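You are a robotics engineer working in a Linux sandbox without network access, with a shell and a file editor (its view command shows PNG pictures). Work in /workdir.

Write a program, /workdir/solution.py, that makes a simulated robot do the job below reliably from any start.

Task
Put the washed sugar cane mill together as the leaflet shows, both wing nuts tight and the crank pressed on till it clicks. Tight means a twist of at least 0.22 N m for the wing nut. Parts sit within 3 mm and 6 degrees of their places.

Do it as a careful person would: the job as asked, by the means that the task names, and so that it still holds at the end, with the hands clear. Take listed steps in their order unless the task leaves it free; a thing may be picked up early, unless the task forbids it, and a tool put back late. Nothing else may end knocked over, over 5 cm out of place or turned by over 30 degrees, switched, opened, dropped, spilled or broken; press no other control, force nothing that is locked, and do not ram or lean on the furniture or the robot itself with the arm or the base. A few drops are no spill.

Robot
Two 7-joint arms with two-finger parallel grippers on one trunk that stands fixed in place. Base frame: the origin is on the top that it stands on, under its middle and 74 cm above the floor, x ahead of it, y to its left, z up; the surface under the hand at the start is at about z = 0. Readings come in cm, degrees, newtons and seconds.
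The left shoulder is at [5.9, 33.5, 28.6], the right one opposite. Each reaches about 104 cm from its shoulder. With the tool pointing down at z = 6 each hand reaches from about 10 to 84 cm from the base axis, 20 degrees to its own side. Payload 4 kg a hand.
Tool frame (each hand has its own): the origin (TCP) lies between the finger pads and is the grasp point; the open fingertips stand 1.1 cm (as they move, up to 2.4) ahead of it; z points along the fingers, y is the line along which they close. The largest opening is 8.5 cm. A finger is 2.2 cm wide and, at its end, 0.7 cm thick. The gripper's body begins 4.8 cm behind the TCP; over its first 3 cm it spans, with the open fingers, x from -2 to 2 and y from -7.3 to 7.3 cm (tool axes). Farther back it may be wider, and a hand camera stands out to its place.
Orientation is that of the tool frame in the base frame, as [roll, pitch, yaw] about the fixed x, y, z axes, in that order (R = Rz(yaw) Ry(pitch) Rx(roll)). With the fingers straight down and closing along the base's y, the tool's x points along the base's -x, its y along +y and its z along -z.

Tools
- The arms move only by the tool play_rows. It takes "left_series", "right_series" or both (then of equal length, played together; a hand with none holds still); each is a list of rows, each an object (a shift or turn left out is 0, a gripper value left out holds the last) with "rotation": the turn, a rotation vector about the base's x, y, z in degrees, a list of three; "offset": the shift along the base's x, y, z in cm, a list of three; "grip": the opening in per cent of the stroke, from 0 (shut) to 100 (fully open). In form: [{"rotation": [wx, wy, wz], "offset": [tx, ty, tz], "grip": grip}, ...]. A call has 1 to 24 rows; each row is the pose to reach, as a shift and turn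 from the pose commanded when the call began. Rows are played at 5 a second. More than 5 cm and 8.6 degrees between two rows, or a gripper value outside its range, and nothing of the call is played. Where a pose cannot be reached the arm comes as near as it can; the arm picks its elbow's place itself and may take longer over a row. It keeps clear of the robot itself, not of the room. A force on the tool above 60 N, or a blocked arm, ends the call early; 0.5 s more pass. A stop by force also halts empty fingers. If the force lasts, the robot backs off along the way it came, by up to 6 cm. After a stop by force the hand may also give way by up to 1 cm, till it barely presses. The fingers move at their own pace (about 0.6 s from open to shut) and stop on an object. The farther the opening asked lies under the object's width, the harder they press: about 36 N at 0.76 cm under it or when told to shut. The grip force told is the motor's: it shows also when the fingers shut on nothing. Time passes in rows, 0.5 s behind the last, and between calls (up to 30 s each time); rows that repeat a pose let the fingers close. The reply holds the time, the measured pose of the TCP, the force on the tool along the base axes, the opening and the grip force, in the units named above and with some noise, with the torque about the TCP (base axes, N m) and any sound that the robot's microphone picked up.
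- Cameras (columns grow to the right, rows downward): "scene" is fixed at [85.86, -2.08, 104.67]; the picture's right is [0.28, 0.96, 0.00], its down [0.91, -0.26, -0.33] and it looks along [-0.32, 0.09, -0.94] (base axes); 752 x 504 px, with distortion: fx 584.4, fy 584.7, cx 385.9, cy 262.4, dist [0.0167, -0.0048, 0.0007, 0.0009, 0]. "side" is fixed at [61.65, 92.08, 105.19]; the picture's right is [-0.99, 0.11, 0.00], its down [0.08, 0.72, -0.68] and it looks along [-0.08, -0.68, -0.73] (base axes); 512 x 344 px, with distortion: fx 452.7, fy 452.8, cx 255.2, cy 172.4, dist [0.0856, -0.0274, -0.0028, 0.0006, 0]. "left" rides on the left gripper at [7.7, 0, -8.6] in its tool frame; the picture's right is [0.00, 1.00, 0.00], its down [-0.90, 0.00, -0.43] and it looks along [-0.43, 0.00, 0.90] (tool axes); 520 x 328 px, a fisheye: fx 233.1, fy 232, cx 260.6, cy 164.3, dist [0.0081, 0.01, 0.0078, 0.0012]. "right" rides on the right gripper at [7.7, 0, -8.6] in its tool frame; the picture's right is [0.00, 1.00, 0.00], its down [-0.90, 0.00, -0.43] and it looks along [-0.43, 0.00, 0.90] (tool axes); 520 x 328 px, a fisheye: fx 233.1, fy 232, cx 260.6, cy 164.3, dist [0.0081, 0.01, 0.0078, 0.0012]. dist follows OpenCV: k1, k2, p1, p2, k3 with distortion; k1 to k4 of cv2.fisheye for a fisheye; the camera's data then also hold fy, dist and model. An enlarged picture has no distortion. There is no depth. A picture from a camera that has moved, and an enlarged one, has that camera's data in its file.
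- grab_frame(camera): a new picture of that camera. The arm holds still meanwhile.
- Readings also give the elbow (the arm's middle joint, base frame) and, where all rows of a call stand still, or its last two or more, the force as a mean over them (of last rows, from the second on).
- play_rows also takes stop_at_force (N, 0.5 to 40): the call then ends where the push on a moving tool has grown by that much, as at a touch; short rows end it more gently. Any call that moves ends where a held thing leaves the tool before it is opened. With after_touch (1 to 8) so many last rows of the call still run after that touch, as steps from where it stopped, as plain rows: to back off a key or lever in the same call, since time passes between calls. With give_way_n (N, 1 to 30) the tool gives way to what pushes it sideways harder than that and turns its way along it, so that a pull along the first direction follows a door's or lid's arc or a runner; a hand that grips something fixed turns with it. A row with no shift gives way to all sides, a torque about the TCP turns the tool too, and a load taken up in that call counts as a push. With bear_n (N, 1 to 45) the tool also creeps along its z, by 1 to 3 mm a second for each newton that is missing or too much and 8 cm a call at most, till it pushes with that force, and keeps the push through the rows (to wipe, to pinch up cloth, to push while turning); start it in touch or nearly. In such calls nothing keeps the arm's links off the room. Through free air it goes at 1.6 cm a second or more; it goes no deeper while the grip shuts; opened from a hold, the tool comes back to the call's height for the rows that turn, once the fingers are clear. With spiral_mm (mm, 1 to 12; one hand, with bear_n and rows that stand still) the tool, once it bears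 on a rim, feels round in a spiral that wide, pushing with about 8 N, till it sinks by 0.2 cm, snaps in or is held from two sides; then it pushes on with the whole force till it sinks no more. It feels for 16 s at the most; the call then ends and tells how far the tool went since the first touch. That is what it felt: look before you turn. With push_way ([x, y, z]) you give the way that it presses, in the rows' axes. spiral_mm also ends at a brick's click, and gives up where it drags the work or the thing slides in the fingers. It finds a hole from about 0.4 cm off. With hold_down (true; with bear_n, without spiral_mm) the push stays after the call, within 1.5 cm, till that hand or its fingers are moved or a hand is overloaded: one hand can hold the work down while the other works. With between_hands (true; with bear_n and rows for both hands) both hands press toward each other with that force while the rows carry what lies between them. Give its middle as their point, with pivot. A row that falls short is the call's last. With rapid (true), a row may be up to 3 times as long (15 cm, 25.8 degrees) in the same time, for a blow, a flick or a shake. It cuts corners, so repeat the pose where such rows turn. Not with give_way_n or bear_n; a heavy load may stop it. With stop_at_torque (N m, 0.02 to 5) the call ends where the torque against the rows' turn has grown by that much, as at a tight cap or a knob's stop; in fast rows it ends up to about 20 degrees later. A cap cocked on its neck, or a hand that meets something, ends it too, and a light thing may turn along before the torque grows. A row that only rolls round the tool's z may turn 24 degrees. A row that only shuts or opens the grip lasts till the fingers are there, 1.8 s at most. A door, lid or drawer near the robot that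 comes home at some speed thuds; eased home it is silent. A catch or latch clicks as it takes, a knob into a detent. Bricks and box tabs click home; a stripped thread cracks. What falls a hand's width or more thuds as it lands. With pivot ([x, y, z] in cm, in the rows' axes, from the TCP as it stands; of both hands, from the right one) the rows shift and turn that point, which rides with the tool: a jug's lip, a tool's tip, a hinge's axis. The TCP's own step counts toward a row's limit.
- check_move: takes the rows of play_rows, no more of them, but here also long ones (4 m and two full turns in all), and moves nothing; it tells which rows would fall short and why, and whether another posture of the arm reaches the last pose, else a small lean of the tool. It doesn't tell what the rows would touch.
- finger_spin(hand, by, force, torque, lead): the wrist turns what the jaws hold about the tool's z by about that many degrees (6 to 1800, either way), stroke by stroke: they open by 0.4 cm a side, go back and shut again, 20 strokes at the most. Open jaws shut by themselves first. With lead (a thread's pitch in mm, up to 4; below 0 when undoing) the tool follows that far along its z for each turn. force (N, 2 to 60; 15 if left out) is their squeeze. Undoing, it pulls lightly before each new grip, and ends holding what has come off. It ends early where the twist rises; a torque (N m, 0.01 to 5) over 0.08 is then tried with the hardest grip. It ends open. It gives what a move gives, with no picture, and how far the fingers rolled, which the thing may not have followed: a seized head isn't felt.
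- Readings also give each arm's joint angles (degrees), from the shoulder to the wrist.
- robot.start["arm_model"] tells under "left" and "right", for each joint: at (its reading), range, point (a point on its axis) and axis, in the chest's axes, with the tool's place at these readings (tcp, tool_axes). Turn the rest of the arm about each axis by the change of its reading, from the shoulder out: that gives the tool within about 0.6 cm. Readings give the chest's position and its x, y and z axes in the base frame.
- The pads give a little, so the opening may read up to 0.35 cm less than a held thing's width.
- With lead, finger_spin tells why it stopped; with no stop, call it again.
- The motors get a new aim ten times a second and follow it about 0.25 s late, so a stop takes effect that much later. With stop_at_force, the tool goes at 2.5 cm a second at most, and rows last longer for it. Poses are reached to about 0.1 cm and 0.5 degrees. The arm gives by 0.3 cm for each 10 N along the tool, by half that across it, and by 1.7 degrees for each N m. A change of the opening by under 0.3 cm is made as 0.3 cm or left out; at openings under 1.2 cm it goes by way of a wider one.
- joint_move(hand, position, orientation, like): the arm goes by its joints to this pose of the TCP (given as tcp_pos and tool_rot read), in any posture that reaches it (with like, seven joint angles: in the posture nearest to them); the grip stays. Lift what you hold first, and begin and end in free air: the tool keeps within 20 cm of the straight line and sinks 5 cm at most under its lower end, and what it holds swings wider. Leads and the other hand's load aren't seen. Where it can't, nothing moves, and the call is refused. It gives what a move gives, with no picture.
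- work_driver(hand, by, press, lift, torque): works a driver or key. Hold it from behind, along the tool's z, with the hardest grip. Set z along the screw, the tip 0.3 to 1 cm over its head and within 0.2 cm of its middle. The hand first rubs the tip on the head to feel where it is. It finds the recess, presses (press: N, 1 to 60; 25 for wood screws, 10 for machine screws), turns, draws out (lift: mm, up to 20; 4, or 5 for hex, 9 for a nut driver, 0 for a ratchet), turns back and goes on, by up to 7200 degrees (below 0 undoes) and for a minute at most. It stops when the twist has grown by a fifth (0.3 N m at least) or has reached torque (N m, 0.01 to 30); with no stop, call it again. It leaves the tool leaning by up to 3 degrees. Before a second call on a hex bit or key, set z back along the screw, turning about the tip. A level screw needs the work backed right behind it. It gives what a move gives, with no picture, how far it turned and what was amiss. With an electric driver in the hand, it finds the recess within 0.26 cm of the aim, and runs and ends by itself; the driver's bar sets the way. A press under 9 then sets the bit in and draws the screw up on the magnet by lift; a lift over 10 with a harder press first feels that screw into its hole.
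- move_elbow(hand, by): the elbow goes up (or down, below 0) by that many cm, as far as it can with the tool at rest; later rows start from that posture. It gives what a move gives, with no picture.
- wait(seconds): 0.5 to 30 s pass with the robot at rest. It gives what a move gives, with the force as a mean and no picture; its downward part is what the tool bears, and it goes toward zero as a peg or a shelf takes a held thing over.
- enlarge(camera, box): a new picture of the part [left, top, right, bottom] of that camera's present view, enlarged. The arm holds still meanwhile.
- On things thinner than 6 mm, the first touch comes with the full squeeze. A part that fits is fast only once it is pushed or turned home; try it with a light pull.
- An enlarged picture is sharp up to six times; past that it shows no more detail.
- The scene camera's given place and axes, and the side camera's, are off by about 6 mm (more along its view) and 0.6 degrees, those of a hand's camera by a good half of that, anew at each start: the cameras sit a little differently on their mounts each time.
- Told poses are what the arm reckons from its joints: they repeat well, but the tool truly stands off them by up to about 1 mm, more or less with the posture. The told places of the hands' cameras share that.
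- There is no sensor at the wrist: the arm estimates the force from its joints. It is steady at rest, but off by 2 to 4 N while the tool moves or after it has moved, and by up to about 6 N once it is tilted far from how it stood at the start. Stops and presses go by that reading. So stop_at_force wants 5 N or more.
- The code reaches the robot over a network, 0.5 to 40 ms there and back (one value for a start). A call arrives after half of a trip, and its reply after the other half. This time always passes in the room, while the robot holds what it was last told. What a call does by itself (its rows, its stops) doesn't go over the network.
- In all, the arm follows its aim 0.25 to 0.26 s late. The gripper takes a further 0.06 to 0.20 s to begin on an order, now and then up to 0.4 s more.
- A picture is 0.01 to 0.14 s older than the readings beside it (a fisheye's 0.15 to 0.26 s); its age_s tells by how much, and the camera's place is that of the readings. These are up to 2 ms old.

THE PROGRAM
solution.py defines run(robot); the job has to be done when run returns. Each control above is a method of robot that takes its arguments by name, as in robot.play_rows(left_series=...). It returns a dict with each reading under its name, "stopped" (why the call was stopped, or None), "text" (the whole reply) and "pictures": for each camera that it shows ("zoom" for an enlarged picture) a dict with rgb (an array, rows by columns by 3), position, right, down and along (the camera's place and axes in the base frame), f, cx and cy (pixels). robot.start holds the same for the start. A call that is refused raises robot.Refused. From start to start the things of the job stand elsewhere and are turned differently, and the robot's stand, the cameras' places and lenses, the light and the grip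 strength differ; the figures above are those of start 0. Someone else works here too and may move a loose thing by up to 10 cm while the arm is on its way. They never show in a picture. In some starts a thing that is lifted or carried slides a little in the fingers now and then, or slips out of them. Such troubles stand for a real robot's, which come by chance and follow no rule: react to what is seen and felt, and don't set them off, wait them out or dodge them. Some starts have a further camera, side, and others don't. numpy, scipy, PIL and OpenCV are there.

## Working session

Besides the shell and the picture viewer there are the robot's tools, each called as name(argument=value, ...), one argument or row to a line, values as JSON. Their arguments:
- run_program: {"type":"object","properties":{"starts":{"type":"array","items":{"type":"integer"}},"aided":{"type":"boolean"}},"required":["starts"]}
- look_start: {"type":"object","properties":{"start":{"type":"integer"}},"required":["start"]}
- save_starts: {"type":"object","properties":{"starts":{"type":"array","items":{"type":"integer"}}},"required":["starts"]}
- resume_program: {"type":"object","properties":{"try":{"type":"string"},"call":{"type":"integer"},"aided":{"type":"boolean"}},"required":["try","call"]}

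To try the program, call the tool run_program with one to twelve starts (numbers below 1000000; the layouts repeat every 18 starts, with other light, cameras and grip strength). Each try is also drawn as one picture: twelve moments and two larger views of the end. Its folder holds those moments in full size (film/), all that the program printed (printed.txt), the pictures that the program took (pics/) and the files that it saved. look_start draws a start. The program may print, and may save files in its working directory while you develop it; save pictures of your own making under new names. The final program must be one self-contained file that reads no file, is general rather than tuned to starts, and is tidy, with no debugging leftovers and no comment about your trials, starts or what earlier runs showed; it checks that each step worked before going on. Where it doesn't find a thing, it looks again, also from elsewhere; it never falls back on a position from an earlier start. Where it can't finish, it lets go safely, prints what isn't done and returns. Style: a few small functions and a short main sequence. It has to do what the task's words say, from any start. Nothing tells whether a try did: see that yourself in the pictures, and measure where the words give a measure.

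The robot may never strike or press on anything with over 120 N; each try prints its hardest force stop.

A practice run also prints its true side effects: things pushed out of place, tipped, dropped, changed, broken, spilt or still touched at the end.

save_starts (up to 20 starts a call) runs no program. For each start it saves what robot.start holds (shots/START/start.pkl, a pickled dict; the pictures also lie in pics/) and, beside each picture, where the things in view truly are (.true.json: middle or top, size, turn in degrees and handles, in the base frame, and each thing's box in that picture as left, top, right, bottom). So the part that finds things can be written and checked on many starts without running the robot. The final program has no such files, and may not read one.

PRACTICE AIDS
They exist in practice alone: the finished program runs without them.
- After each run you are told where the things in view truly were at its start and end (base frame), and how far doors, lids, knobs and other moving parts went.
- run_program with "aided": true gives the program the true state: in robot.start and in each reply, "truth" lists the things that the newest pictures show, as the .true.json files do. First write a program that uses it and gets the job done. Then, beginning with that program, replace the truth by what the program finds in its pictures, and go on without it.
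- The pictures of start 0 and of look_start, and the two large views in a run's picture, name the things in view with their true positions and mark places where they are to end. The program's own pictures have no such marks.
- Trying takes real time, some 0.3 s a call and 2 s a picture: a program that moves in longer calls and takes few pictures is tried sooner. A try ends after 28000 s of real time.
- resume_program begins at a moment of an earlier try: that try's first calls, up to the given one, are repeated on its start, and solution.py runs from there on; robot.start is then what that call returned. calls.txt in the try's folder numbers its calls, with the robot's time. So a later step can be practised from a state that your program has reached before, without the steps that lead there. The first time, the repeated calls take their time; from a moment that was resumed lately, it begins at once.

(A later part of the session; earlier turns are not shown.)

```bash
cd /workdir; cat src/h_steps.py src/i_main.py
```

```text
# ---------------------------------------------------------------- fitting the parts

# The places of the parts in the frame's axes, in the leaflet's order; a nut's is where its thread begins.
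SEATS = {PAN: [shift(0, PAN_Y, 1.4)], SIEVE: [shift(0, PAN_Y - 3.5, 1.8)], LOWER: [shift(0, AXIS_Y, 6.35)],
         BLOCK: [shift(side * POST_X, AXIS_Y, 8.45) for side in SIDES], DRIVE: [shift(0, AXIS_Y, 10.55)],
         PLATE: [shift(0, AXIS_Y, 13.0)], NUT: [shift(*stud, 14.4) for stud in STUDS],
         CRANK: [shift(7.17, AXIS_Y, 10.55)]}
# The turns at its seat among which a part may be put in.
TURNS = {NUT: [Z * angle for angle in range(0, 180, 10)], CRANK: [X * angle for angle in (90, 105, -45, -30, -60)]}
# The heights over its seat at which a part is lined up anew; it is lowered to the last one.
HEIGHTS = {PAN: (12.5, 1.3, 0), SIEVE: (2.6, 0), LOWER: (8.0, 0), BLOCK: (6.6, 4.2), DRIVE: (3.8, 0), PLATE: (2.7, 0),
           NUT: (1.3, 0), CRANK: (0,)}
NUT_HOME = 13.8
TIGHT = 0.45


def see_frame(bench, arm, picture):
    """Corrects the frame's pose from a picture of the hand's camera."""
    frame = bench.frame
    screens = bench.placed(frame) + arm.body(arm.pose, arm.width)[4:]
    pose, share = refine([picture], frame.shape, flat(frame.pose), [0.2, 0.2, 0.05, 0.1, 0.1, 0.4], screens, 0.8)
    if share > 0.3:
        bench.set_frame(pose)
    elif len(picture.edges(frame.shape, frame.pose, screens)[0]) > 100:
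        bench.frame_moved = True
        raise Trouble('the frame is not where it was')


def come_over(bench, arm, place):
    """Carries the held part over a place in the frame's axes, high enough to clear the mill."""
    tool = bring(arm, bench.frame.pose @ place)
    rise = OVER_MILL - min(lowest(*piece) for piece in arm.body(tool, arm.width))
    while rise > 1 and arm.slack(shift(z=rise) @ tool) < 3:
        rise -= 1
    go(bench, arm, shift(z=max(rise, 1)) @ tool)


def line_up(bench, arm, place):
    """Brings the held part to a place in the frame's axes, by sight of both."""
    thing = arm.held
    for _ in range(3):
        thing.pose = arm.pose @ arm.in_hand
        corners = np.vstack([thing.corners, apply(bench.frame.pose @ shift(z=-2) @ place, thing.shape.corners)])
        picture = arm.look(around(corners, 0.5 + 3 / thing.shape.radius))
        see_frame(bench, arm, picture)
        see_held(bench, arm, picture)
        goal = bring(arm, bench.frame.pose @ place)
        miss = gap(arm.pose, goal)
        if arm.slack(goal) < 0 or clearance(gripper(goal, arm.width), bench.placed(), 0.1) < 0:
            raise Trouble(f'the {thing.kind.name} has slid too far in the fingers')
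        arm.slide(goal, 1.5)
        if miss[0] < 0.15 and miss[1] < 1.0:
            return


def ease_in(arm, goal, way, short):
    """Moves the held part along way to the tool's goal. If it stops too far short twice, it feels for the opening."""
    for feel in (False, False, True):
        if feel:
            arm.play([arm.pose] * 3, bear_n=6, spiral_mm=4, push_way=way.tolist())
        else:
            arm.slide(goal, 0.5, stop_at_force=7)
        if (goal - arm.pose)[:3, 3] @ way < short:
            return
        arm.slide(shift(*way * -0.2) @ arm.pose)
    raise Trouble(f'the {arm.held.kind.name} does not go in')


def seen_in(bench, thing, seats, picture):
    """The seat among these in which the picture shows the part, or None."""
    places = [bench.frame.pose @ seat for seat in seats]
    fits = [refine([picture], thing.shape, place, [0.3, 0.3, 0.8, 3, 3, 3], bench.placed(thing), 1.5) for place in places]
    (pose, share), seat, place = max(zip(fits, seats, places), key=lambda option: option[0][1])
    return seat if share > 0.45 and np.linalg.norm(thing.kind.middle(pose) - thing.kind.middle(place)) < 0.5 else None


def lower_in(bench, arm, seat):
    """Lowers the held part into its seat and lets go. Tells whether it is then seen to sit there."""
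    thing, heights = arm.held, HEIGHTS[arm.held.kind]
    come_over(bench, arm, shift(z=heights[0]) @ seat)
    for here, there in zip(heights, heights[1:]):
        line_up(bench, arm, shift(z=here) @ seat)
        goal = bring(arm, bench.frame.pose @ shift(z=there - 0.1) @ seat)
        ease_in(arm, goal, -Z, 0.3 if thing.kind is NUT else 0.5)
        if thing.kind is NUT and gap(arm.pose, goal)[0] > 0.35:
            raise Trouble('the wing nut has missed its stud')
    let_go(bench, arm)
    picture = arm.look(around(apply(bench.frame.pose @ seat, thing.shape.corners), 1.0))
    thing.seat, thing.pose = seen_in(bench, thing, [seat], picture), bench.frame.pose @ seat
    return thing.seat is not None


def hold_mill(bench, arm):
    """Steadies the mill by its top plate, as far from the other arm as it can."""
    plate = bench.all_of(PLATE)[0]
    options = [(pose, grip) for pose in PLATE.variants(plate.pose) for x in (0, 1, 2)
               for grip in grips((x, 0, 0.4), Y, -Z, 5.6, 0.8, (0, 12, 24, 34, 44))]
    costs = [awkwardness(bench, arm, plate, pose, grip) - 40 * bench.room(arm, pose @ grip.pose, grip.opening, 3, *bench.things)
             for pose, grip in options]
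    (pose, grip), cost = options[np.argmin(costs)], min(costs)
    tool = pose @ grip.pose
    if cost == np.inf:
        raise Trouble('no hand can hold the mill')
    arm.set_width(grip.opening)
    travel(bench, arm, tool @ shift(z=-STAND_OFF))
    arm.slide(tool, stop_at_force=7)
    arm.set_width(0)
    arm.hold(plate, grip, inv(grip.pose))
    if not grip.fits(arm.width):
        raise Trouble('the top plate is not between the fingers')


def bear(arm, way, force):
    """Pushes along way with that force. Returns how far the tool went."""
    start = arm.pose
    arm.play([start] * 10, bear_n=force, push_way=way.tolist())
    return (arm.pose - start)[:3, 3] @ way


def press_on(bench, arm, seat):
    """Presses the held crank onto the shaft till it clicks, while the other hand holds the mill."""
    come_over(bench, arm, shift(x=3.4) @ seat)
    line_up(bench, arm, shift(x=3.4) @ seat)
    hold_mill(bench, bench.other(arm))
    line_up(bench, arm, shift(x=2.7) @ seat)
    inward, arm.heard = -bench.frame.pose[:3, 0], ''
    ease_in(arm, bring(arm, bench.frame.pose @ shift(x=0.25) @ seat), inward, 0.8)
    for force in (30, 42):
        if 'snap' not in arm.heard:
            bear(arm, inward, force)
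    bear(arm, inward, 1)
    if 'snap' not in arm.heard and bear(arm, -inward, 10) > 1.5:
        raise Trouble('the crank does not click on')
    arm.held.seat = SEATS[CRANK][0]
    for hand in (arm, bench.other(arm)):
        let_go(bench, hand)


def twist(arm):
    """The torque with which the held thing resists a turn about the tool's z."""
    return -arm.reading('wrist_torque') @ arm.pose[:3, 2]


def is_tight(arm):
    """Turns the nut on by small steps from a slack start. Tells whether it resists with the torque wanted."""
    slack = twist(arm)
    for _ in range(5):
        arm.play([arm.pose @ turn(Z * 3)] * 3)
        if twist(arm) - slack > TIGHT:
            return True
    return False


def tighten(bench, nut):
    """Turns a nut down its stud, half a turn to a grip, till it is tight."""
    grip = GRIPS[NUT][0]
    cost, arm, pose = min(((awkwardness(bench, arm, nut, pose, grip), arm, pose)
                           for arm in bench.arms for pose in NUT.variants(nut.pose)), key=lambda option: option[0])
    if cost == np.inf:
        raise Trouble('no hand can turn the wing nut')
    grasp(bench, arm, nut, pose, grip)
    place = nut.seat[:3, 3].copy()
    for _ in range(24):
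        angles = np.linspace(0, min(180, 90 - arm.posture(arm.pose)[5]), 24)[1:]
        stopped = angles[0] > 0 and arm.play([arm.pose @ turn(Z * angle) for angle in angles], stop_at_torque=0.4)
        tight = stopped and is_tight(arm)
        place[2] = NUT_HOME if tight else max(place[2] - 0.04, NUT_HOME + 0.1)
        nut.seat = axes(place, (inv(bench.frame.pose) @ arm.pose @ arm.in_hand)[:3, 1], Z)
        if tight:
            let_go(bench, arm)
            if seen_in(bench, nut, [nut.seat], arm.look(around(nut.corners, 1.0))) is None:
                raise Trouble('the wing nut is stuck before it is down')
            return
        if arm.posture(arm.pose)[5] > 45:
            arm.set_width(4.6)
            arm.play([arm.pose @ turn(Z * -12 * k) for k in range(1, 16)], rapid=True)
            arm.raise_elbow()
            arm.slide(bring(arm, bench.frame.pose @ nut.seat @ turn(Z * 180)))
            arm.set_width(0)
    raise Trouble('the wing nut does not get tight')


def free_seats(bench, kind):
    """The places in the frame's axes that a part of this kind may still take, with all the turns allowed there."""
    taken = [other.seat for other in bench.all_of(kind) if other.seat is not None]
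    return [seat @ turn(rotvec) for seat in SEATS[kind] for rotvec in TURNS.get(kind, [UPRIGHT])
            if all(gap(seat, other)[0] > 2 for other in taken)]


def find_on_mill(bench, thing):
    """Looks for a part in its nearest free seat, or askew over it. Returns close pictures of it, or None."""
    seats = free_seats(bench, thing.kind)
    nearest = min(seats, key=lambda seat: gap(bench.frame.pose @ seat, thing.pose)[0])
    place = bench.frame.pose @ nearest
    middle, corners = thing.kind.middle(place), around(apply(place, thing.shape.corners), 2)
    pictures = [view(bench, middle, 24).look(corners)]
    thing.seat = seen_in(bench, thing, [seat for seat in seats if gap(seat, nearest)[0] < 1], pictures[0])
    bench.set_frame(bench.frame.pose)
    if thing.seat is not None:
        return pictures
    pictures.append(view(bench, middle, 24, pictures).look(corners))
    starts = [shift(z=rise) @ place @ moved(thing.shape, np.eye(4), np.r_[0, 0, 0, tilt])
              for rise in (-0.5, 1, 2.5, 4.5) for tilt in (UPRIGHT, X * 25, X * -25, Y * 20, Y * -20)]
    pose, share = max((leaning(pictures, thing.kind, start, bench.placed(thing), 1.0) for start in starts),
                      key=lambda result: result[1])
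    thing.pose = pose if share > 0.5 else grounded(thing.shape, thing.pose)
    return pictures if share > 0.5 else None


def fit_part(bench, thing):
    """Carries a part to a free seat, by way of the table where it needs another grip."""
    kind, above = thing.kind, shift(z=HEIGHTS[thing.kind][-1])
    fitters = [arm for arm in bench.arms if kind is not CRANK or arm.outward * bench.frame.pose[1, 0] >= 0]
    for _ in range(8):
        if thing.seat is None:
            fallen = thing.pose is NOWHERE or bench.over_mill(thing.middle)
            pictures = fallen and find_on_mill(bench, thing) or locate(bench, thing)
        if thing.seat is not None:
            return
        goals = [bench.frame.pose @ above @ seat for seat in free_seats(bench, kind)]
        arm, carry, final = plan(bench, thing, goals, fitters)
        if carry.grip in WING_TIPS:
            stand_up(bench, arm, thing, carry, pictures)
            continue
        end = take(bench, arm, thing, carry, pictures)
        if carry.onward:
            arm, end = hand_over(bench, arm, end, carry.onward), carry.onward.end
        seat = inv(bench.frame.pose @ above) @ end
        if kind is not SIEVE and lowest(thing.shape, arm.taken_from) > ON_TABLE:
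            put_aside(bench, arm)
        elif not final:
            set_down(bench, arm, end)
        elif kind is CRANK:
            return press_on(bench, arm, seat)
        elif lower_in(bench, arm, seat):
            return
    raise Trouble(f'the {kind.name} does not come to sit in its place')
# ---------------------------------------------------------------- the job

def set_in_order(bench):
    """Lets go of the mill, puts loose parts that the hands hold aside, and finds the frame if it has moved."""
    loose = [arm for arm in bench.arms if arm.held and arm.held.seat is None]
    for arm in loose:
        arm.call('wait', seconds=0.5)
        if bench.other(arm).held:
            arm.slide(shift(*3 * bench.frame.pose[:3, 0]) @ arm.pose, 0.5)
        lift(bench, arm)
    for arm in bench.arms:
        if arm not in loose:
            let_go(bench, arm)
    for arm in loose:
        put_aside(bench, arm)
    if bench.frame_moved:
        find_frame(bench)


def attempt(bench, tries, step, *arguments):
    """Does a step, setting things in order and trying again when it goes wrong."""
    for _ in range(tries):
        try:
            set_in_order(bench)
            return step(bench, *arguments)
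        except Exception as trouble:
            print(f'{step.__name__}: {trouble}')
    raise Trouble(f'{step.__name__} has failed {tries} times')


def withdraw(bench, arm):
    """Takes the hand clear. What it can't put aside, it lowers till it touches and leaves there."""
    try:
        attempt(bench, 2, park, arm)
    except Trouble:
        with contextlib.suppress(Trouble, bench.robot.Refused):
            if arm.held:
                arm.slide(shift(z=-arm.pose[2, 3]) @ arm.pose, 0.5, stop_at_force=6)
                let_go(bench, arm)
            arm.slide(raised(arm.pose, 30), stop_at_force=10)


def run(robot):
    bench = Bench(robot)
    to_do = [(step, kind, k) for kind, seats in SEATS.items() for k in range(len(seats))
             for step in ((fit_part, tighten) if kind is NUT else (fit_part,))]
    try:
        for doubtful in attempt(bench, 3, survey):
            attempt(bench, 2, locate, doubtful)
        while to_do:
            step, kind, k = to_do[0]
            attempt(bench, 10, step, bench.all_of(kind)[k])
            to_do.pop(0)
        print('The mill is put together: both wing nuts are tight and the crank has clicked on.')
    except Trouble as trouble:
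        print(f'Stopped, as {trouble}. Not done:', ', '.join(f'{step.__name__} ({kind.name})' for step, kind, _ in to_do))
    for arm in bench.arms:
        withdraw(bench, arm)
```

```bash
cd /workdir; cat t_cal2.py; ls -la /tmp/cal*.pkl
```

```text
exec(open('/workdir/t_cal.py').read().split("if _main")[0])
def loose(pictures,rough,numbers,sp,sa,ms=(0.4,0.4,0.6,0.4,0.4,0.4),scales=(0.2,0.4,1.0)):
    shape=FRAME.shape
    for scale in scales:
        small = [picture.shrunk(scale) for picture in pictures]
        numbers, shares = fit(lambda n: [(p, p.told @ nudge(n[6:12]) @ nudge(n[12+6*k:18+6*k]), shape, moved(shape, rough, n[:6]), []) for k,p in enumerate(small)],
                              [2, 2, 0.01, 0.01, 0.01, 2, *ms]+([sp]*3+[sa]*3)*4, (5, 4, 3, 2), numbers)
    return shares,moved(shape, rough, numbers[:6]),numbers[6:12],numbers[12:]
runs=[r for r in sorted(glob.glob('runs/03[2-9]*')+glob.glob('runs/0[45]*')) if glob.glob(r+'/ck_*survey.pkl')]
out={}
for run in runs[int(sys.argv[1])::2]:
    L=open(run+'/log.txt').read()
    if L.count('calibrated')!=2 or 'survey:' in L: continue
    for k in (0,1):
        try: b,arm,pics=case(run,k)
        except Exception as e: print(run,e); continue
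        G=[]
        for m in re.finditer(r"grasp \['(.*?)'\].*share (\S+) fig (\d+) err (\[.*?\]).*call (\d+)",L):
            try: ps,shape,_,_,_,_,_,r=loads(open(f'{run}/f{int(m[3]):03d}.pkl','rb').read())
            except Exception: continue
            e=np.array(ast.literal_eval(m[4])); p=ps[-1]
            if np.allclose(p.mount,arm.mount) and np.abs(e).max()<0.6 and float(m[2])>0.5 and m[1]!='juice pan':
                mid=apply(r[0],shape.centre); G.append((p.told,apply(inv(p.pose),mid),mid-e,m[1]))
        rough=flat(b.frame.pose); V={'old':(arm.mount,)}
        for name,sp,sa in (('a',0.05,0.1),('b',0.1,0.2),('c',0.03,0.03)):
            s,p,m,rest=loose(pics,rough,0.0,sp,sa); V[name]=(nudge(m),s,p,rest,m)
        out[run,k]=(G,V,re.findall(r'calibrated.*yaw \S+/(\S+)',L)[k])
pickle.dump(out,open(f'/tmp/cal{sys.argv[1]}.pkl','wb'))
-rw-r--r-- 1 agent agent 222666 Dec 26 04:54 /tmp/cal0.pkl
-rw-r--r-- 1 agent agent 233034 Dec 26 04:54 /tmp/cal1.pkl
```

```bash
cd /workdir; cat t_cal.py; cat src/c_vision.py
```

```text
exec(open('/workdir/offline.py').read())
import re,ast
def case(run,k):
    calls=[int(l.split()[0]) for l in open(run+'/calls.txt') if l.split()[-1]=='enlarge']
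    fs=sorted(glob.glob(run+'/pics/*_zoom.png'),key=lambda f:int(f.split('/')[-1].split('_')[0]))
    b=load_ck(glob.glob(run+'/ck_*survey.pkl')[0]); arm=(b.right,b.left)[k]
    pics=[load_pic(f,arm) for f in fs[10+4*k:14+4*k]]
    return b,arm,pics
def settle(pictures,rough,scales=(0.05, 0.1, 0.2, 0.4, 1.0),verbose=False):
    numbers=0.0; shape=FRAME.shape
    for scale in scales:
        small = [picture.shrunk(scale) for picture in pictures]
        numbers, shares = fit(lambda n: [(p, p.told @ nudge(n[6:]), shape, moved(shape, rough, n[:6]), []) for p in small],
                              [2, 2, 0.01, 0.01, 0.01, 2, 0.4, 0.4, 0.6, 0.4, 0.4, 0.4], (5, 4, 3, 2), numbers)
        if verbose: print('     ',scale,np.round(shares,2),numbers[[0,1,5]].round(2),numbers[6:].round(2))
    return shares,moved(shape, rough, numbers[:6]),numbers[6:]
if _main=='__main__':
    b,arm,pics=case('runs/051_start128',0)
    true=shift(46.6,-2.5)@turn(Z*128)
    print(six(b.frame.pose))
    for way in (0*X,X,-X,Y,-Y):
        s,p,m=settle(pics,shift(*1.5*way+[0.58,-0.05,0])@true,verbose=not way.any()); print(np.round(s,2),six(p),m.round(2))
    for p in pics:
        r=refine([p],FRAME.shape,true,[.5,.5,.5,1,1,1],[],1.5); print(six(r[0]),r[1],six(p.told))
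# ---------------------------------------------------------------- fitting shapes to pictures


class Picture:
    """An undistorted picture. Its pose is the told one with the camera's true mount."""

    def __init__(self, data, mount, screens=()):
        self.data, self.mount, self.screens = data, mount, list(screens)
        self.told = axes(data['position'], data['down'], data['along'])
        self.f, self.middle = data['f'], np.array([data['cx'], data['cy']])
        self.size = np.array(data['rgb'].shape[1::-1])

    @property
    def pose(self):
        return self.told @ self.mount

    def channels(self):
        return (cv2.GaussianBlur(channel.astype(np.float32), (0, 0), 0.8) for channel in cv2.split(self.data['rgb']))

    def layers(self):
        """Brightness and two hues, in which edges show alike."""
        red, green, blue = self.channels()
        total = red + green + blue
        return cv2.merge([np.sqrt(total / 3 + 4) * 0.1, *((hue - green) * 1.5 / (total + 40) for hue in (blue, red))])

    def colours(self):
        """A mask for each class of colour."""
        red, green, blue = (channel + 12 for channel in self.channels())
        masks = {'blue': (blue > 1.2 * green) & (blue > 1.55 * red), 'warm': (red > 1.4 * blue) & (red > green),
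                 'green': (green > 1.03 * np.maximum(red, blue)) & (green ** 2 > 1.3 * red * blue)}
        grey = ~(masks['blue'] | masks['warm'] | masks['green'])
        table = np.median(green[masks['green']]) if masks['green'].mean() > 0.02 else 130
        light = np.clip((green / table - 0.65) / 0.25, 0, 1).astype(np.float16)
        return {**masks, 'light': grey * light, 'dark': grey * (1 - light)}

    def grain(self, point):
        """How many cm a pixel spans at this point."""
        return np.linalg.norm(self.pose[:3, 3] - point) / self.f

    def shrunk(self, scale):
        if scale >= 1:
            return self
        rgb = cv2.resize(self.data['rgb'], None, fx=scale, fy=scale, interpolation=cv2.INTER_AREA)
        cx, cy = (self.middle + 0.5) * scale - 0.5
        return Picture({**self.data, 'rgb': rgb, 'f': self.f * scale, 'cx': cx, 'cy': cy}, self.mount, self.screens)

    def cropped(self, points, margin):
        """The part of the picture that reaches by margin pixels beyond these points."""
        pixels = self.project(points)
        left, top = np.clip(pixels.min(0) - margin, 0, self.size - 100).astype(int)
        right, bottom = np.clip(pixels.max(0) + margin, (left + 100, top + 100), self.size).astype(int)
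        rgb, (cx, cy) = self.data['rgb'][top:bottom, left:right], self.middle - (left, top)
        return Picture({**self.data, 'rgb': rgb, 'cx': cx, 'cy': cy}, self.mount, self.screens)

    def project(self, points, pose=None):
        local = apply(inv(self.pose if pose is None else pose), points)
        return local[..., :2] / np.maximum(local[..., 2:], 0.1) * self.f + self.middle

    def on_level(self, pixels, height):
        """Where the rays of these pixels meet the level plane at that height."""
        rays = np.insert((np.asarray(pixels, float) - self.middle) / self.f, 2, 1.0, axis=-1) @ self.pose[:3, :3].T
        return self.pose[:3, 3] + rays * (height - self.pose[2, 3]) / np.minimum(rays[..., 2:], -1e-3)

    def holds(self, pixels, border=3):
        return ((pixels >= border) & (pixels < self.size - 1 - border)).all(-1)

    def covered(self, placed, margin=0):
        """A mask of the pixels that these (shape, pose) cover, wider by margin pixels."""
        mask = np.zeros(self.size[::-1], np.uint8)
        for shape, pose in placed:
            for solid in shape.solids:
                ahead = apply(inv(self.pose) @ pose, solid)[:, 2] > 0.5
                if ahead.sum() > 2:
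                    outline = self.project(apply(pose, solid[ahead])).clip(-1e4, 1e4).round().astype(np.int32)
                    cv2.fillConvexPoly(mask, cv2.convexHull(outline), 1)
        return cv2.dilate(mask, np.ones((2 * int(margin) + 1,) * 2)) > 0

    def outline(self, shape, pose, most):
        """The edge points of a placed shape that face the camera: points, pixels, normals, weights."""
        eye = self.pose[:3, 3]
        points, directions, weights = shape.seen_edges(apply(inv(pose), eye), most)
        world = apply(pose, points)
        pixels = self.project(world)
        along = self.project(apply(pose, points + 0.01 * directions)) - pixels
        length = np.linalg.norm(along, axis=1) + 1e-9
        weights = weights * np.minimum(1, length * np.linalg.norm(world - eye, axis=1) / (0.01 * self.f))
        return points, pixels, along[:, ::-1] * [1, -1] / length[:, None], weights

    def edges(self, shape, pose, screens=()):
        """The part of the outline that lies in the picture and behind no screen."""
        outline = self.outline(shape, pose, 1500)
        keep = self.holds(outline[1])
        for other, place in (*self.screens, *screens):
            back = inv(place)
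            keep[keep] = other.entry(apply(back, self.pose[:3, 3]), apply(back @ pose, outline[0][keep]), 0.06) > 1
        return [column[keep] for column in outline]

    def match(self, pixels, normals, reach):
        """How far along its normal each edge point finds an edge, and how clear that edge is."""
        line = pixels[:, None] + np.arange(-reach - 2, reach + 3)[:, None] * normals[:, None]
        aside = normals[:, None, ::-1] * [1, -1]
        profile = sum(cv2.remap(self.layers, (line + k * aside).astype(np.float32), None, cv2.INTER_LINEAR,
                                borderMode=cv2.BORDER_REPLICATE) for k in (-1.5, 0, 1.5)) / 3
        slope = np.linalg.norm(profile[:, 2:] - profile[:, :-2], axis=2)
        before, here, after = slope[:, :-2], slope[:, 1:-1], slope[:, 2:]
        steps = np.arange(-reach, reach + 1)
        merit = np.where((here >= before) & (here > after), here, 0) * np.exp(-0.7 * (steps / reach) ** 2)
        row, best = np.arange(len(pixels)), merit.argmax(1)
        a, b, c = before[row, best], here[row, best], after[row, best]
        offset = steps[best] + np.clip(0.5 * (a - c) / np.minimum(a - 2 * b + c, -1e-9), -0.5, 0.5)
        return offset, np.clip((b - 0.02) / 0.06, 0, 1) * (merit[row, best] > 0)


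def fit(scene, spread, reaches, start=0.0):
    """Finds the numbers that lay shapes on the edges in pictures.

    scene(numbers) lists (picture, camera pose, shape, shape pose, screens); spread holds the expected
    size of each number. Returns the numbers and, for each entry, the share of edges that it confirms.
    """
    spread = np.asarray(spread, float)
    scaled = start / spread
    for reach in reaches:
        found = []
        for picture, camera, shape, pose, screens in scene(scaled * spread):
            back = picture.pose @ inv(camera)
            points, pixels, normals, weights = picture.edges(shape, back @ pose, screens)
            offset, clear = picture.match(pixels, normals, reach) if len(points) else (weights, weights)
            found.append((points, normals, (pixels * normals).sum(1) + offset, weights, clear))
        weights, clear = (np.concatenate([entry[k] for entry in found]) for k in (3, 4))

        def misses(trial):
            return np.concatenate([(picture.project(apply(pose, points), camera) * normals).sum(1) - goal
                                   for (picture, camera, _, pose, _), (points, normals, goal, _, _)
                                   in zip(scene(trial * spread), found)])

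        left = misses(scaled)
        slopes = np.array([misses(scaled + step) - left for step in np.eye(len(spread)) * 0.01]).T * 100
        for width in np.maximum(0.7, reach * np.array([1.0, 0.6, 0.4, 0.3, 0.3])):
            trust = weights * clear / (1 + (left / width) ** 2) ** 2 / (width + 1) ** 2
            step = -np.linalg.solve(slopes.T @ (slopes * trust[:, None]) + np.eye(len(spread)),
                                    slopes.T @ (trust * left) + scaled)
            scaled, left = scaled + step, left + slopes @ step
    ends = np.cumsum([len(entry[0]) for entry in found])[:-1]
    confirmed = np.split(weights * clear / (1 + (left / 1.5) ** 4), ends)
    return scaled * spread, [part.sum() / (whole.sum() + 8) for part, whole in zip(confirmed, np.split(weights, ends))]


def moved(shape, pose, six, pivot=None):
    """The pose shifted along the axes of the pivot and turned about them; by default it is the shape's middle."""
    pivot = shift(*apply(pose, shape.centre)) if pivot is None else pivot
    return pivot @ nudge(six) @ inv(pivot) @ pose


def refine(pictures, shape, pose, spread, screens, doubt, pivot=None):
    """The pose, within about doubt cm of the given one, at which the shape best fits the pictures.

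    Also returns the share of its edges that the worst of the pictures confirms.
    """
    middle, results = apply(pose, shape.centre), []
    pictures = [picture.cropped(apply(pose, shape.corners), (2 + 4 * doubt) / picture.grain(middle)) for picture in pictures]
    finest = min(picture.grain(middle) for picture in pictures)
    levels = [[picture.shrunk(picture.grain(middle) / grain) for picture in pictures]
              for grain in (*[doubt / k for k in (4, 10, 25) if doubt / k > 1.4 * finest], finest)]
    for first in range(min(2, len(levels))):
        six = np.zeros(6)
        for level in levels[first:]:
            six, shares = fit(lambda n: [(p, p.pose, shape, moved(shape, pose, n, pivot), screens) for p in level],
                              spread, (5, 4, 3, 2), six)
        results.append((moved(shape, pose, six, pivot), min(shares)))
    return max(results, key=lambda result: result[1])


def at_rest(pictures, kind, pose, screens, doubt):
    """Like refine, for a thing that rests on the table or on a board."""
    roll, way = kind.wobble, X
    if kind.can_roll(pose):
        roll, way = 12, pose[:3, :3] @ kind.rolls
    spread = [doubt, doubt, 0.02 + 0.05 * kind.wobble, roll, kind.wobble, 5]
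    return refine(pictures, kind.shape, pose, spread, screens, doubt, axes(kind.middle(pose), np.cross(Z, way), Z))


def leaning(pictures, kind, pose, screens, doubt):
    """Like refine, for a thing that may lean on something."""
    return refine(pictures, kind.shape, pose, [doubt, doubt, 0.6, 12, 12, 8], screens, doubt + 0.3)


# ---------------------------------------------------------------- searching pictures for shapes

class Clues:
    """Small maps of where a picture shows the colours of a kind, and edges in eight directions."""

    def __init__(self, picture, kind, area, cell, hidden):
        scale = min(1.0, picture.grain(area) * 20 / kind.shape.radius)
        self.picture, self.kind = picture.shrunk(scale), kind
        self.half = int(cell / self.picture.grain(area)) + 1
        free, colour = (cv2.resize(mask.astype(np.float32), None, fx=scale, fy=scale, interpolation=cv2.INTER_AREA)
                        for mask in (~hidden, sum(picture.colours[name] for name in kind.colours) * ~hidden))
        dx, dy = (cv2.Sobel(self.picture.layers, cv2.CV_32F, *order, scale=0.25) for order in ((1, 0), (0, 1)))
        side = 2 * self.half + 1
        maps = np.zeros((10, *np.add(free.shape, 2 * side)), np.float32)
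        maps[9] = 1
        inner = maps[:, side:-side, side:-side]
        inner[8], inner[9] = colour, 1 - free
        for k, angle in enumerate(np.arange(8, dtype=np.float32) * np.pi / 8):
            across, along = (np.linalg.norm(dx * np.cos(a) + dy * np.sin(a), axis=2) for a in (angle, angle + np.pi / 2))
            inner[k] = cv2.GaussianBlur(np.clip((across - 1.2 * along - 0.015) / 0.06, 0, 1) * free, (0, 0), 0.8)
        self.windows = np.lib.stride_tricks.sliding_window_view(maps, (side, side), (1, 2))

    def mean(self, layer, pixels):
        """The mean of a map over the pixels, for every shift of them within the cell."""
        column, row = np.clip(pixels.round().astype(int) + self.half + 1, 0, np.array(self.windows.shape[2:0:-1]) - 1).T
        return self.windows[layer, row, column].sum(0) / max(len(row), 1)

    def likeness(self, pose, top):
        """How like the thing the picture is, for every shift from this pose within the cell."""
        picture, shape = self.picture, self.kind.shape
        pixels, normals = picture.outline(shape, pose, 70)[1:3]
        direction = np.round(np.arctan2(normals[:, 1], normals[:, 0]) * 8 / np.pi).astype(int) % 8
        around = np.vstack([pixels + 2.5 * normals, pixels - 2.5 * normals])
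        eye, far = (apply(inv(pose), p) for p in (picture.pose[:3, 3], picture.on_level(around, -20.0)))
        around = around[shape.entry(eye, far, picture.grain(pose[:3, 3])) > 1]
        inside = picture.project(apply(pose, top))
        seen = 1 - 0.6 * self.mean(9, inside)
        filled = self.mean(8, inside) - 1.3 * self.mean(8, around)
        return filled * (0.5 * seen + self.mean(direction, pixels)) / seen ** 2

    def best_shift(self, pose, top):
        likeness, middle = self.likeness(pose, top), self.kind.middle(pose)
        peak = np.unravel_index(likeness.argmax(), likeness.shape)
        there = self.picture.on_level(self.picture.project(middle) + peak[::-1] - self.half, middle[2])
        return likeness[peak], shift(*(there - middle)) @ pose

    def search(self, spots, rests, count):
        """The likeliest rough poses of the thing near the spots, in any of these rests and turned any way."""
        kind, best = self.kind, []
        spots = [spot for spot in spots if self.mean(8, self.picture.project([spot])).sum() > 0.1 * min(self.half, 15) ** 2]
        hits = [self.best_shift(shift(*spot) @ turn(Z * yaw) @ rest, top)
                for rest in rests for top in [kind.shape.top(rest)] for spot in spots for yaw in range(0, 360, 8)]
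        for likeness, pose in sorted(hits, key=lambda hit: -hit[0])[:200]:
            new = all(np.any(np.array(kind.gap(pose, other)) > (0.2 * kind.shape.radius, 15)) for other in best)
            if new and likeness > 0.15 and len(best) < count:
                best.append(pose)
        return best


def mosaic(tiles):
    """One picture's data from enlarged parts of the same view."""
    f = tiles[0]['f']
    corners = np.array([(np.array(corner) - (tile['cx'], tile['cy'])) * f / tile['f']
                        for tile in tiles for corner in ((0, 0), tile['rgb'].shape[1::-1])])
    low = corners.min(0)
    width, height = (corners.max(0) - low).astype(int)
    rgb = np.zeros((height, width, 3), np.uint8)
    for tile in tiles:
        k = f / tile['f']
        cv2.warpAffine(tile['rgb'], np.c_[k * np.eye(2), -k * np.array([tile['cx'], tile['cy']]) - low], (width, height),
                       rgb, cv2.INTER_LINEAR, cv2.BORDER_TRANSPARENT)
    return {**tiles[0], 'rgb': rgb, 'cx': -low[0], 'cy': -low[1]}


def table_outline(picture):
    """The outline of the green table top, as far as the picture shows it."""
    green = cv2.morphologyEx(picture.colours['green'].astype(np.uint8), cv2.MORPH_OPEN, np.ones((7, 7)))
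    patches = cv2.findContours(green, cv2.RETR_EXTERNAL, cv2.CHAIN_APPROX_SIMPLE)[0]
    large = [patch for patch in patches if cv2.contourArea(patch) > 0.15 * max(map(cv2.contourArea, patches))]
    return picture.on_level(cv2.convexHull(np.vstack(large))[:, 0], 0.0)[:, :2].astype(np.float32)
```

```bash
cd /workdir; cat src/d_arm.py src/g_handling.py
```

```text
# ---------------------------------------------------------------- one arm and its camera

LOWEST = np.array([-150, -35, 22, -150, 14, -163])
HIGHEST = np.array([150, 100, 140, 150, 112, 163])
EMPTY = 0.12


class Trouble(Exception):
    """Something didn't go as it should."""


class Arm:
    """An arm with its elbow up. A posture is its six angles other than the upper arm's twist."""

    def __init__(self, robot, side, readings):
        self.robot, self.side, self.readings = robot, side, readings
        self.outward = 1 if side == 'left' else -1
        model = robot.start['arm_model'][side]
        joints = np.array([*model['point'], model['tcp']]) + robot.start['chest position']
        links = np.diff(joints[1::2], axis=0)
        self.shoulder = np.r_[joints[0, :2], joints[1, 2]]
        self.lengths = np.linalg.norm(links, axis=1)
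        twists = np.sign((np.array(model['axis'])[::2] * [Z, *links]).sum(1))
        self.signs = np.array([twists[0], 1, 1, twists[2], 1, twists[3]])
        self.lens = {**robot.start['pictures'][side]}
        self.camera = inv(self.pose) @ axes(self.lens['position'], self.lens['down'], self.lens['along'])
        self.mount = np.eye(4)
        self.held = self.grip = self.in_hand = self.bias = self.taken_from = None
        self.heard = ''

    def reading(self, name):
        return np.array(self.readings[f'{self.side}_{name}'], float)

    @property
    def pose(self):
        pose = shift(*self.reading('tcp_pos'))
        pose[:3, :3] = Rotation.from_euler('xyz', self.reading('tool_rot'), degrees=True).as_matrix()
        return pose

    @property
    def width(self):
        return float(self.reading('gripper_width'))

    def posture(self, pose):
        """The posture that puts the tool at this pose."""
        upper, fore, hand = self.lengths
        reach = pose[:3, 3] - hand * pose[:3, 2] - self.shoulder
        bend = np.arccos(np.clip((reach @ reach - upper ** 2 - fore ** 2) / (2 * upper * fore), -1, 1))
        lift = np.arctan2(np.hypot(*reach[:2]), reach[2]) - np.arctan2(fore * np.sin(bend), upper + fore * np.cos(bend))
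        swing = np.arctan2(reach[1], reach[0])
        wrist = Rotation.from_euler('ZY', [swing, lift + bend]).as_matrix().T @ pose[:3, :3]
        return np.degrees([swing, lift, bend, np.arctan2(wrist[1, 2], wrist[0, 2]),
                           np.arccos(np.clip(wrist[2, 2], -1, 1)), np.arctan2(-wrist[2, 1], wrist[2, 0])])

    def links(self, posture):
        """The poses of the upper arm, the forearm and the tool."""
        swing, lift, bend, twist, tilt, roll = posture
        upper = shift(*self.shoulder) @ turn(Z * swing) @ turn(Y * lift)
        fore = upper @ shift(z=self.lengths[0]) @ turn(Y * bend)
        wrist = fore @ shift(z=self.lengths[1]) @ turn(Z * twist) @ turn(Y * tilt) @ turn(Z * (roll + 180))
        return upper, fore, wrist @ shift(z=self.lengths[2])

    def body(self, pose, width):
        """The two limbs, the hand and what it holds, as a list of (shape, pose)."""
        upper, fore, _ = self.links(self.posture(pose))
        held = [(self.held.shape, pose @ self.in_hand)] if self.held else []
        return [(UPPER_ARM, upper), (FOREARM, fore), *gripper(pose, width), *held]

    def sweep(self, start, goal, step, angle):
        """The tool's poses, at most step and angle apart, while the joints go evenly from start to goal."""
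        first, last, count = self.posture(start), self.posture(goal), 1
        while True:
            poses = [self.links(posture)[2] for posture in np.linspace(first, last, count + 1)]
            excess = (np.array([gap(a, b) for a, b in zip(poses, poses[1:])]) / (step, angle)).max()
            if excess <= 1:
                return poses[1:]
            count = int(count * excess) + 1

    def slack(self, pose):
        """By how many degrees the joints stay inside their ranges at this pose."""
        posture = self.posture(pose)
        return min((posture - LOWEST).min(), (HIGHEST - posture).min())

    def hold(self, thing, grip, in_hand):
        """Notes that the fingers have shut on the thing, which has this pose in the tool's axes."""
        self.held, self.grip, self.in_hand, self.bias = thing, grip, in_hand, np.eye(4)
        self.taken_from = thing.pose = self.pose @ in_hand

    def call(self, control, **arguments):
        """Uses a control of the robot, and notices if the held thing is gone."""
        reply = getattr(self.robot, control)(**arguments)
        self.readings.update(reply)
        self.heard += str(reply.get('heard') or '')
        if self.held and self.width < self.grip.shut + EMPTY:
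            lost, self.held = self.held, None
            if lost.seat is None:
                lost.pose = grounded(lost.shape, self.pose @ self.in_hand)
            raise Trouble(f'the {lost.kind.name} has left the fingers')
        return reply

    def play(self, poses, width=None, **options):
        """Takes the tool through the poses, one a row. Returns why it was stopped, or None."""
        grip = {} if width is None else {'grip': float(np.clip(width / 0.085, 0, 100))}
        while len(poses):
            start, rows = self.pose, []
            for pose in poses[:24]:
                rotation = rotvec_of(pose @ inv(start))
                if rows and np.linalg.norm(rotation) > 165:
                    break
                rows.append({'offset': (pose - start)[:3, 3].tolist(), 'rotation': rotation.tolist(), **grip})
            stopped = self.call('play_rows', **{f'{self.side}_series': rows}, **options)['stopped']
            if stopped:
                return stopped
            poses = poses[len(rows):]
        return None

    def slide(self, goal, step=3.0, **options):
        """Takes the tool straight to the goal."""
        return self.play(between(self.pose, goal, step, 6.0), **options)

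    def set_width(self, width):
        self.play([self.pose], width)

    def raise_elbow(self):
        """Puts the elbow back up if it has wandered aside."""
        if np.linalg.norm(self.reading('elbow') - self.links(self.posture(self.pose))[1][:3, 3]) > 7:
            self.call('move_elbow', hand=self.side, by=40)

    def follow(self, poses, rapid=False):
        """Takes the tool through free air, in stretches: the elbow wanders as the wrist turns."""
        wrist = np.array([self.posture(pose)[[3, 5]] for pose in (self.pose, *poses)])
        strain = np.cumsum(np.maximum(np.abs(np.diff(wrist, axis=0)).max(1), 3)) // 66
        for stretch in np.split(np.array(poses), np.flatnonzero(np.diff(strain)) + 1):
            self.raise_elbow()
            if self.play(stretch, rapid=rapid) or gap(self.pose, stretch[-1])[0] > 1.5:
                raise Trouble(f'the {self.side} arm was stopped on its way')

    def look(self, points=None):
        """An enlarged picture, from the hand's camera, of the place that the points span, or of all it sees."""
        self.call('wait', seconds=0.5)
        lens, size = self.lens, np.array(self.lens['rgb'].shape[1::-1])
        matrix = np.array([[lens['f'], 0, lens['cx']], [0, lens['fy'], lens['cy']], [0, 0, 1]])
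        local = CUBE * 9 if points is None else apply(inv(self.pose @ self.camera), points)
        slopes = np.clip(local[:, :2] / np.maximum(local[:, 2:], 0.5), (-1.2, -0.8), (1.2, 0.8))
        pixels = cv2.fisheye.distortPoints(slopes[None], matrix, np.array(lens['dist']))[0].clip(0, size)
        half = np.clip(np.ptp(pixels, axis=0).max() / 2 + 5, size[0] / 12, size[1] / 2 - 2)
        middle = np.clip((pixels.min(0) + pixels.max(0)) / 2, half, size - half)
        zoom = self.robot.enlarge(camera=self.side, box=[*map(float, middle - half), *map(float, middle + half)])
        told = dict(zip(('right', 'down', 'along', 'position'), (self.pose @ self.camera)[:3].T))
        return Picture({**zoom['pictures']['zoom'], **told}, self.mount, gripper(self.pose, self.width)[:1])

    def swing_to(self, goal):
        """Goes to the goal by the joints, with the elbow straight up."""
        like = np.insert(self.posture(goal) * self.signs, 2, 0.0)
        angles = Rotation.from_matrix(goal[:3, :3]).as_euler('xyz', degrees=True)
        self.call('joint_move', hand=self.side, position=goal[:3, 3].tolist(), orientation=angles.tolist(),
                  like=like.tolist())
# ---------------------------------------------------------------- looking at a part, taking it and setting it down

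ON_TABLE, OVER_MILL = 1.1, 16.5


def inspect(bench, thing, spot):
    """Looks closely for the thing at a spot; from two sides, unless it clearly rests as usual. Returns the pictures."""
    size, middle, pictures = thing.shape.radius, np.r_[spot[:2], bench.level(spot) + 1.5], []
    for _ in range(2):
        pictures.append(view(bench, middle, 19 + 0.8 * size, pictures).look(middle + (size + 2) * CUBE * [1, 1, 0]))
        seen = sightings(bench, pictures, thing.kind, [middle * [1, 1, 0]], 3, thing)
        if not seen or seen[0][1] > 0.66:
            break
    if not seen or seen[0][0] < 1.3:
        raise Trouble(f'the {thing.kind.name} is not there')
    thing.pose = seen[0][2]
    return pictures


def guesses(bench, thing):
    """Spots where the thing may be: where it was, then what wide views show near there, from afar and all over."""
    def shown(picture, spots, cell):
        return [thing.kind.middle(pose) for merit, _, pose in sightings(bench, [picture], thing.kind, spots, cell, thing)[:1]
                if merit > 1.0]

    def near(spot):
        try:
            return shown(view(bench, spot * [1, 1, 0], 30).look(), table_spots(bench, 7, spot, 14), 4.5)
        except Trouble:
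            return []

    if thing.pose is not NOWHERE:
        yield thing.middle
        yield from near(thing.middle)
    for arm in bench.arms:
        park(bench, arm)
    yield from shown(scene_picture(bench), table_spots(bench, 16), 10)
    for spot in (*(board.middle for board in bench.all_of(*BOARDS)), *table_spots(bench, 26, reach=55)):
        yield from near(spot)


def locate(bench, thing):
    """Finds a loose thing exactly. Returns close pictures of it."""
    for spot in guesses(bench, thing):
        with contextlib.suppress(Trouble):
            return inspect(bench, thing, spot)
    thing.pose = NOWHERE
    raise Trouble(f'the {thing.kind.name} is not to be seen')


def grasp(bench, arm, thing, pose, grip, pictures=()):
    """Shuts the fingers on the thing, which has about this pose; the pictures show it from elsewhere.

    Returns by how much the thing is rolled from the pose that the grip is made for.
    """
    arm.set_width(grip.opening)
    go(bench, arm, pose @ grip.pose @ shift(z=-STAND_OFF))
    pictures = [*pictures, arm.look(around(thing.corners, 0.7))]
    level, screens = thing.kind.level(thing.pose), bench.placed(thing)
    rough = max((at_rest(pictures, thing.kind, start, screens, 0.6) for start in (thing.pose, level @ inv(thing.pose) @ level)),
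                key=lambda result: result[1])[0]
    thing.pose, share = at_rest(pictures[-1:], thing.kind, rough, screens, 0.15)
    if share < 0.35:
        raise Trouble(f'the {thing.kind.name} has moved')
    tool = thing.kind.nearest(thing.pose, pose) @ grip.pose
    tool = shift(z=max(0, bench.level(tool[:3, 3]) - 0.05 - lowest(*gripper(tool, grip.width)[0])) - grip.press) @ tool
    arm.slide(tool @ shift(z=-STAND_OFF))
    arm.slide(tool, stop_at_force=7)
    arrived = gap(arm.pose, tool)[0] < 0.35
    if arrived:
        arm.set_width(grip.shut)
    if not arrived or not grip.fits(arm.width):
        bench.misses.append(tool)
        arm.set_width(grip.opening)
        arm.slide(tool @ shift(z=-STAND_OFF))
        raise Trouble(f'the {thing.kind.name} is not between the fingers' if arrived else 'something is in the way')
    rolled = inv(thing.kind.level(thing.pose)) @ thing.pose
    arm.hold(thing, grip, inv(grip.pose) @ rolled)
    return rolled


def lift(bench, arm):
    """Lifts the held thing off what it stands on, or out of the mill."""
    pose = arm.pose @ arm.in_hand
    rise = (OVER_MILL - lowest(arm.held.shape, pose)) * bench.over_mill(arm.held.kind.middle(pose))
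    arm.slide(shift(z=max(rise, 3)) @ arm.pose, 1.0)


def take(bench, arm, thing, carry, pictures):
    """Picks the thing up. Returns the pose that it will have at the end of the carry."""
    rolled = grasp(bench, arm, thing, carry.start, carry.grip, pictures)
    if carry.grip.final:
        see_gripped(bench, arm, arm.look(around(thing.corners, 0.5)))
    lift(bench, arm)
    return carry.end @ rolled


def fit_held(bench, arm, picture, spread, doubt, angle=0):
    """Like refine, for the held thing: it moves between the pads, from a start that is turned there by angle."""
    thing, tool = arm.held, arm.pose
    pads = axes(apply(tool, (0, 0, fingertip(arm.width) - 0.7)), tool[:3, 1], Z - tool[:3, 1] * tool[2, 1])
    start = moved(thing.shape, tool @ arm.bias @ arm.in_hand, np.r_[0, 0, 0, Y * angle], pads)
    level, down, swing = spread
    return refine([picture], thing.shape, start, [level, 0.03, down, 0.2, swing, 0.2], bench.placed(), doubt, pads)


def see_gripped(bench, arm, picture):
    """Learns how the thing sits in the fingers while it still stands at a known height, and so by how much it
    looks farther from the camera than it is."""
    thing = arm.held
    seen, share = fit_held(bench, arm, picture, (0.15, 0.15, 0.2), 0.3)
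    if share < 0.25:
        raise Trouble(f'the {thing.kind.name} sits askew in the fingers')
    sight = thing.kind.middle(seen) - picture.pose[:3, 3]
    arm.bias = shift(*sight @ arm.pose[:3, :3] * (thing.kind.middle(seen) - thing.middle)[2] / min(sight[2], -5))
    arm.in_hand = inv(arm.pose @ arm.bias) @ seen


def see_held(bench, arm, picture):
    """Corrects where the held thing sits in the fingers. The more it would have slid, the clearer that has to show."""
    fits = [fit_held(bench, arm, picture, spread, doubt)
            for spread, doubt in (((0.02, 0.02, 0.2), 0.6), ((0.02, 0.5, 2), 1.2), ((0.5, 0.5, 8), 1.2))]
    if max(share for _, share in fits) < 0.45:
        fits += [fit_held(bench, arm, picture, (0.5, 0.5, 8), 1.2, angle) for angle in range(-75, 76, 10)]
    seen, share = fits[np.argmax([share - (0, 0.03, 0.15)[min(k, 2)] for k, (_, share) in enumerate(fits)])]
    arm.in_hand = inv(arm.pose @ arm.bias) @ seen
    arm.held.pose = arm.pose @ arm.in_hand
    if share < 0.25:
        raise Trouble(f'the {arm.held.kind.name} sits askew in the fingers')


def bring(arm, pose):
    """The pose of the tool that puts the held thing at this pose."""
    return pose @ inv(arm.in_hand)


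def let_go(bench, arm):
    """Opens the fingers, if they hold anything, and draws them back."""
    if arm.held:
        arm.held.pose, arm.held = arm.pose @ arm.in_hand, None
        bench.set_frame(bench.frame.pose)
        arm.set_width(max(arm.grip.opening, arm.width + 0.6))
        arm.slide(arm.pose @ shift(z=-STAND_OFF), 1.5)


def set_down(bench, arm, pose):
    """Stands the held thing on the table."""
    go(bench, arm, bring(arm, shift(z=2.0) @ pose))
    if not arm.slide(bring(arm, shift(z=0.4) @ pose), 0.4, stop_at_force=6):
        arm.slide(bring(arm, shift(z=-0.1) @ pose), 0.1, stop_at_force=6)
    let_go(bench, arm)


def stand_up(bench, arm, nut, carry, pictures):
    """Tips a lying nut up in its place. The hold on its wing tips is poor, so it stays low."""
    grasp(bench, arm, nut, carry.start, carry.grip, pictures)
    lying = shift(z=bench.level(nut.middle)) @ grounded(nut.shape, NUT.nearest(nut.pose, carry.start))
    way = [step @ inv(lying) @ arm.pose for step in tipping(lying, lying @ inv(carry.start) @ carry.end)]
    arm.follow([shift(z=0.35) @ pose for pose in (arm.pose, *way[:-1])] + [shift(z=0.12) @ way[-1]])
    let_go(bench, arm)


def hand_over(bench, giver, pose, carry):
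    """Holds the thing out at this pose, and takes it with the other hand for that carry. Returns that arm."""
    taker, thing, grip = bench.other(giver), giver.held, carry.grip
    go(bench, giver, bring(giver, pose))
    tool = giver.pose @ shift(z=-0.1) @ giver.in_hand @ inv(pose) @ carry.start @ grip.pose
    taker.set_width(grip.opening)
    travel(bench, taker, tool @ shift(z=-STAND_OFF))
    if not taker.slide(tool, stop_at_force=7):
        taker.set_width(grip.shut)
    if not grip.fits(taker.width):
        taker.set_width(grip.opening)
        taker.slide(tool @ shift(z=-STAND_OFF))
        raise Trouble(f'the {thing.kind.name} does not pass from hand to hand')
    giver.held = None
    taker.hold(thing, grip, inv(grip.pose))
    giver.set_width(giver.grip.opening)
    giver.slide(giver.pose @ shift(z=-STAND_OFF), 1.5)
    return taker


def put_aside(bench, arm):
    """Stands the held thing on the place of the table that it came from or, failing that, on a bare one."""
    thing, kind = arm.held, arm.held.kind
    rolled = inv(kind.level(arm.taken_from)) @ arm.taken_from
    grip = Grip(rolled @ inv(arm.in_hand), arm.width)
    hanging = DOWN @ inv(grip.pose)
    hanging = shift(z=-min(lowest(thing.shape, hanging), lowest(*gripper(DOWN, arm.width)[0]))) @ hanging

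    def places(rests, size):
        poses = [shift(*spot) @ turn(Z * yaw) @ rest for spot in free_spots(bench, thing, arm, arm, size)
                 for yaw in range(0, 360, 30) for rest in rests]
        return [pose for pose in poses if clearance([(thing.shape, shift(z=0.3) @ pose)], bench.placed(), 0.2) >= 0.2]

    back = [kind.level(arm.taken_from)] if lowest(thing.shape, arm.taken_from) < ON_TABLE else []
    for poses in (back, places(kind.stands, 1), places(kind.stands, 0.5), places([hanging], 0.5)):
        costs = [awkwardness(bench, arm, thing, pose, grip) for pose in poses]
        if min(costs, default=np.inf) < np.inf:
            return set_down(bench, arm, poses[np.argmin(costs)] @ rolled)
    raise Trouble(f'there is no place for the {kind.name}')
```

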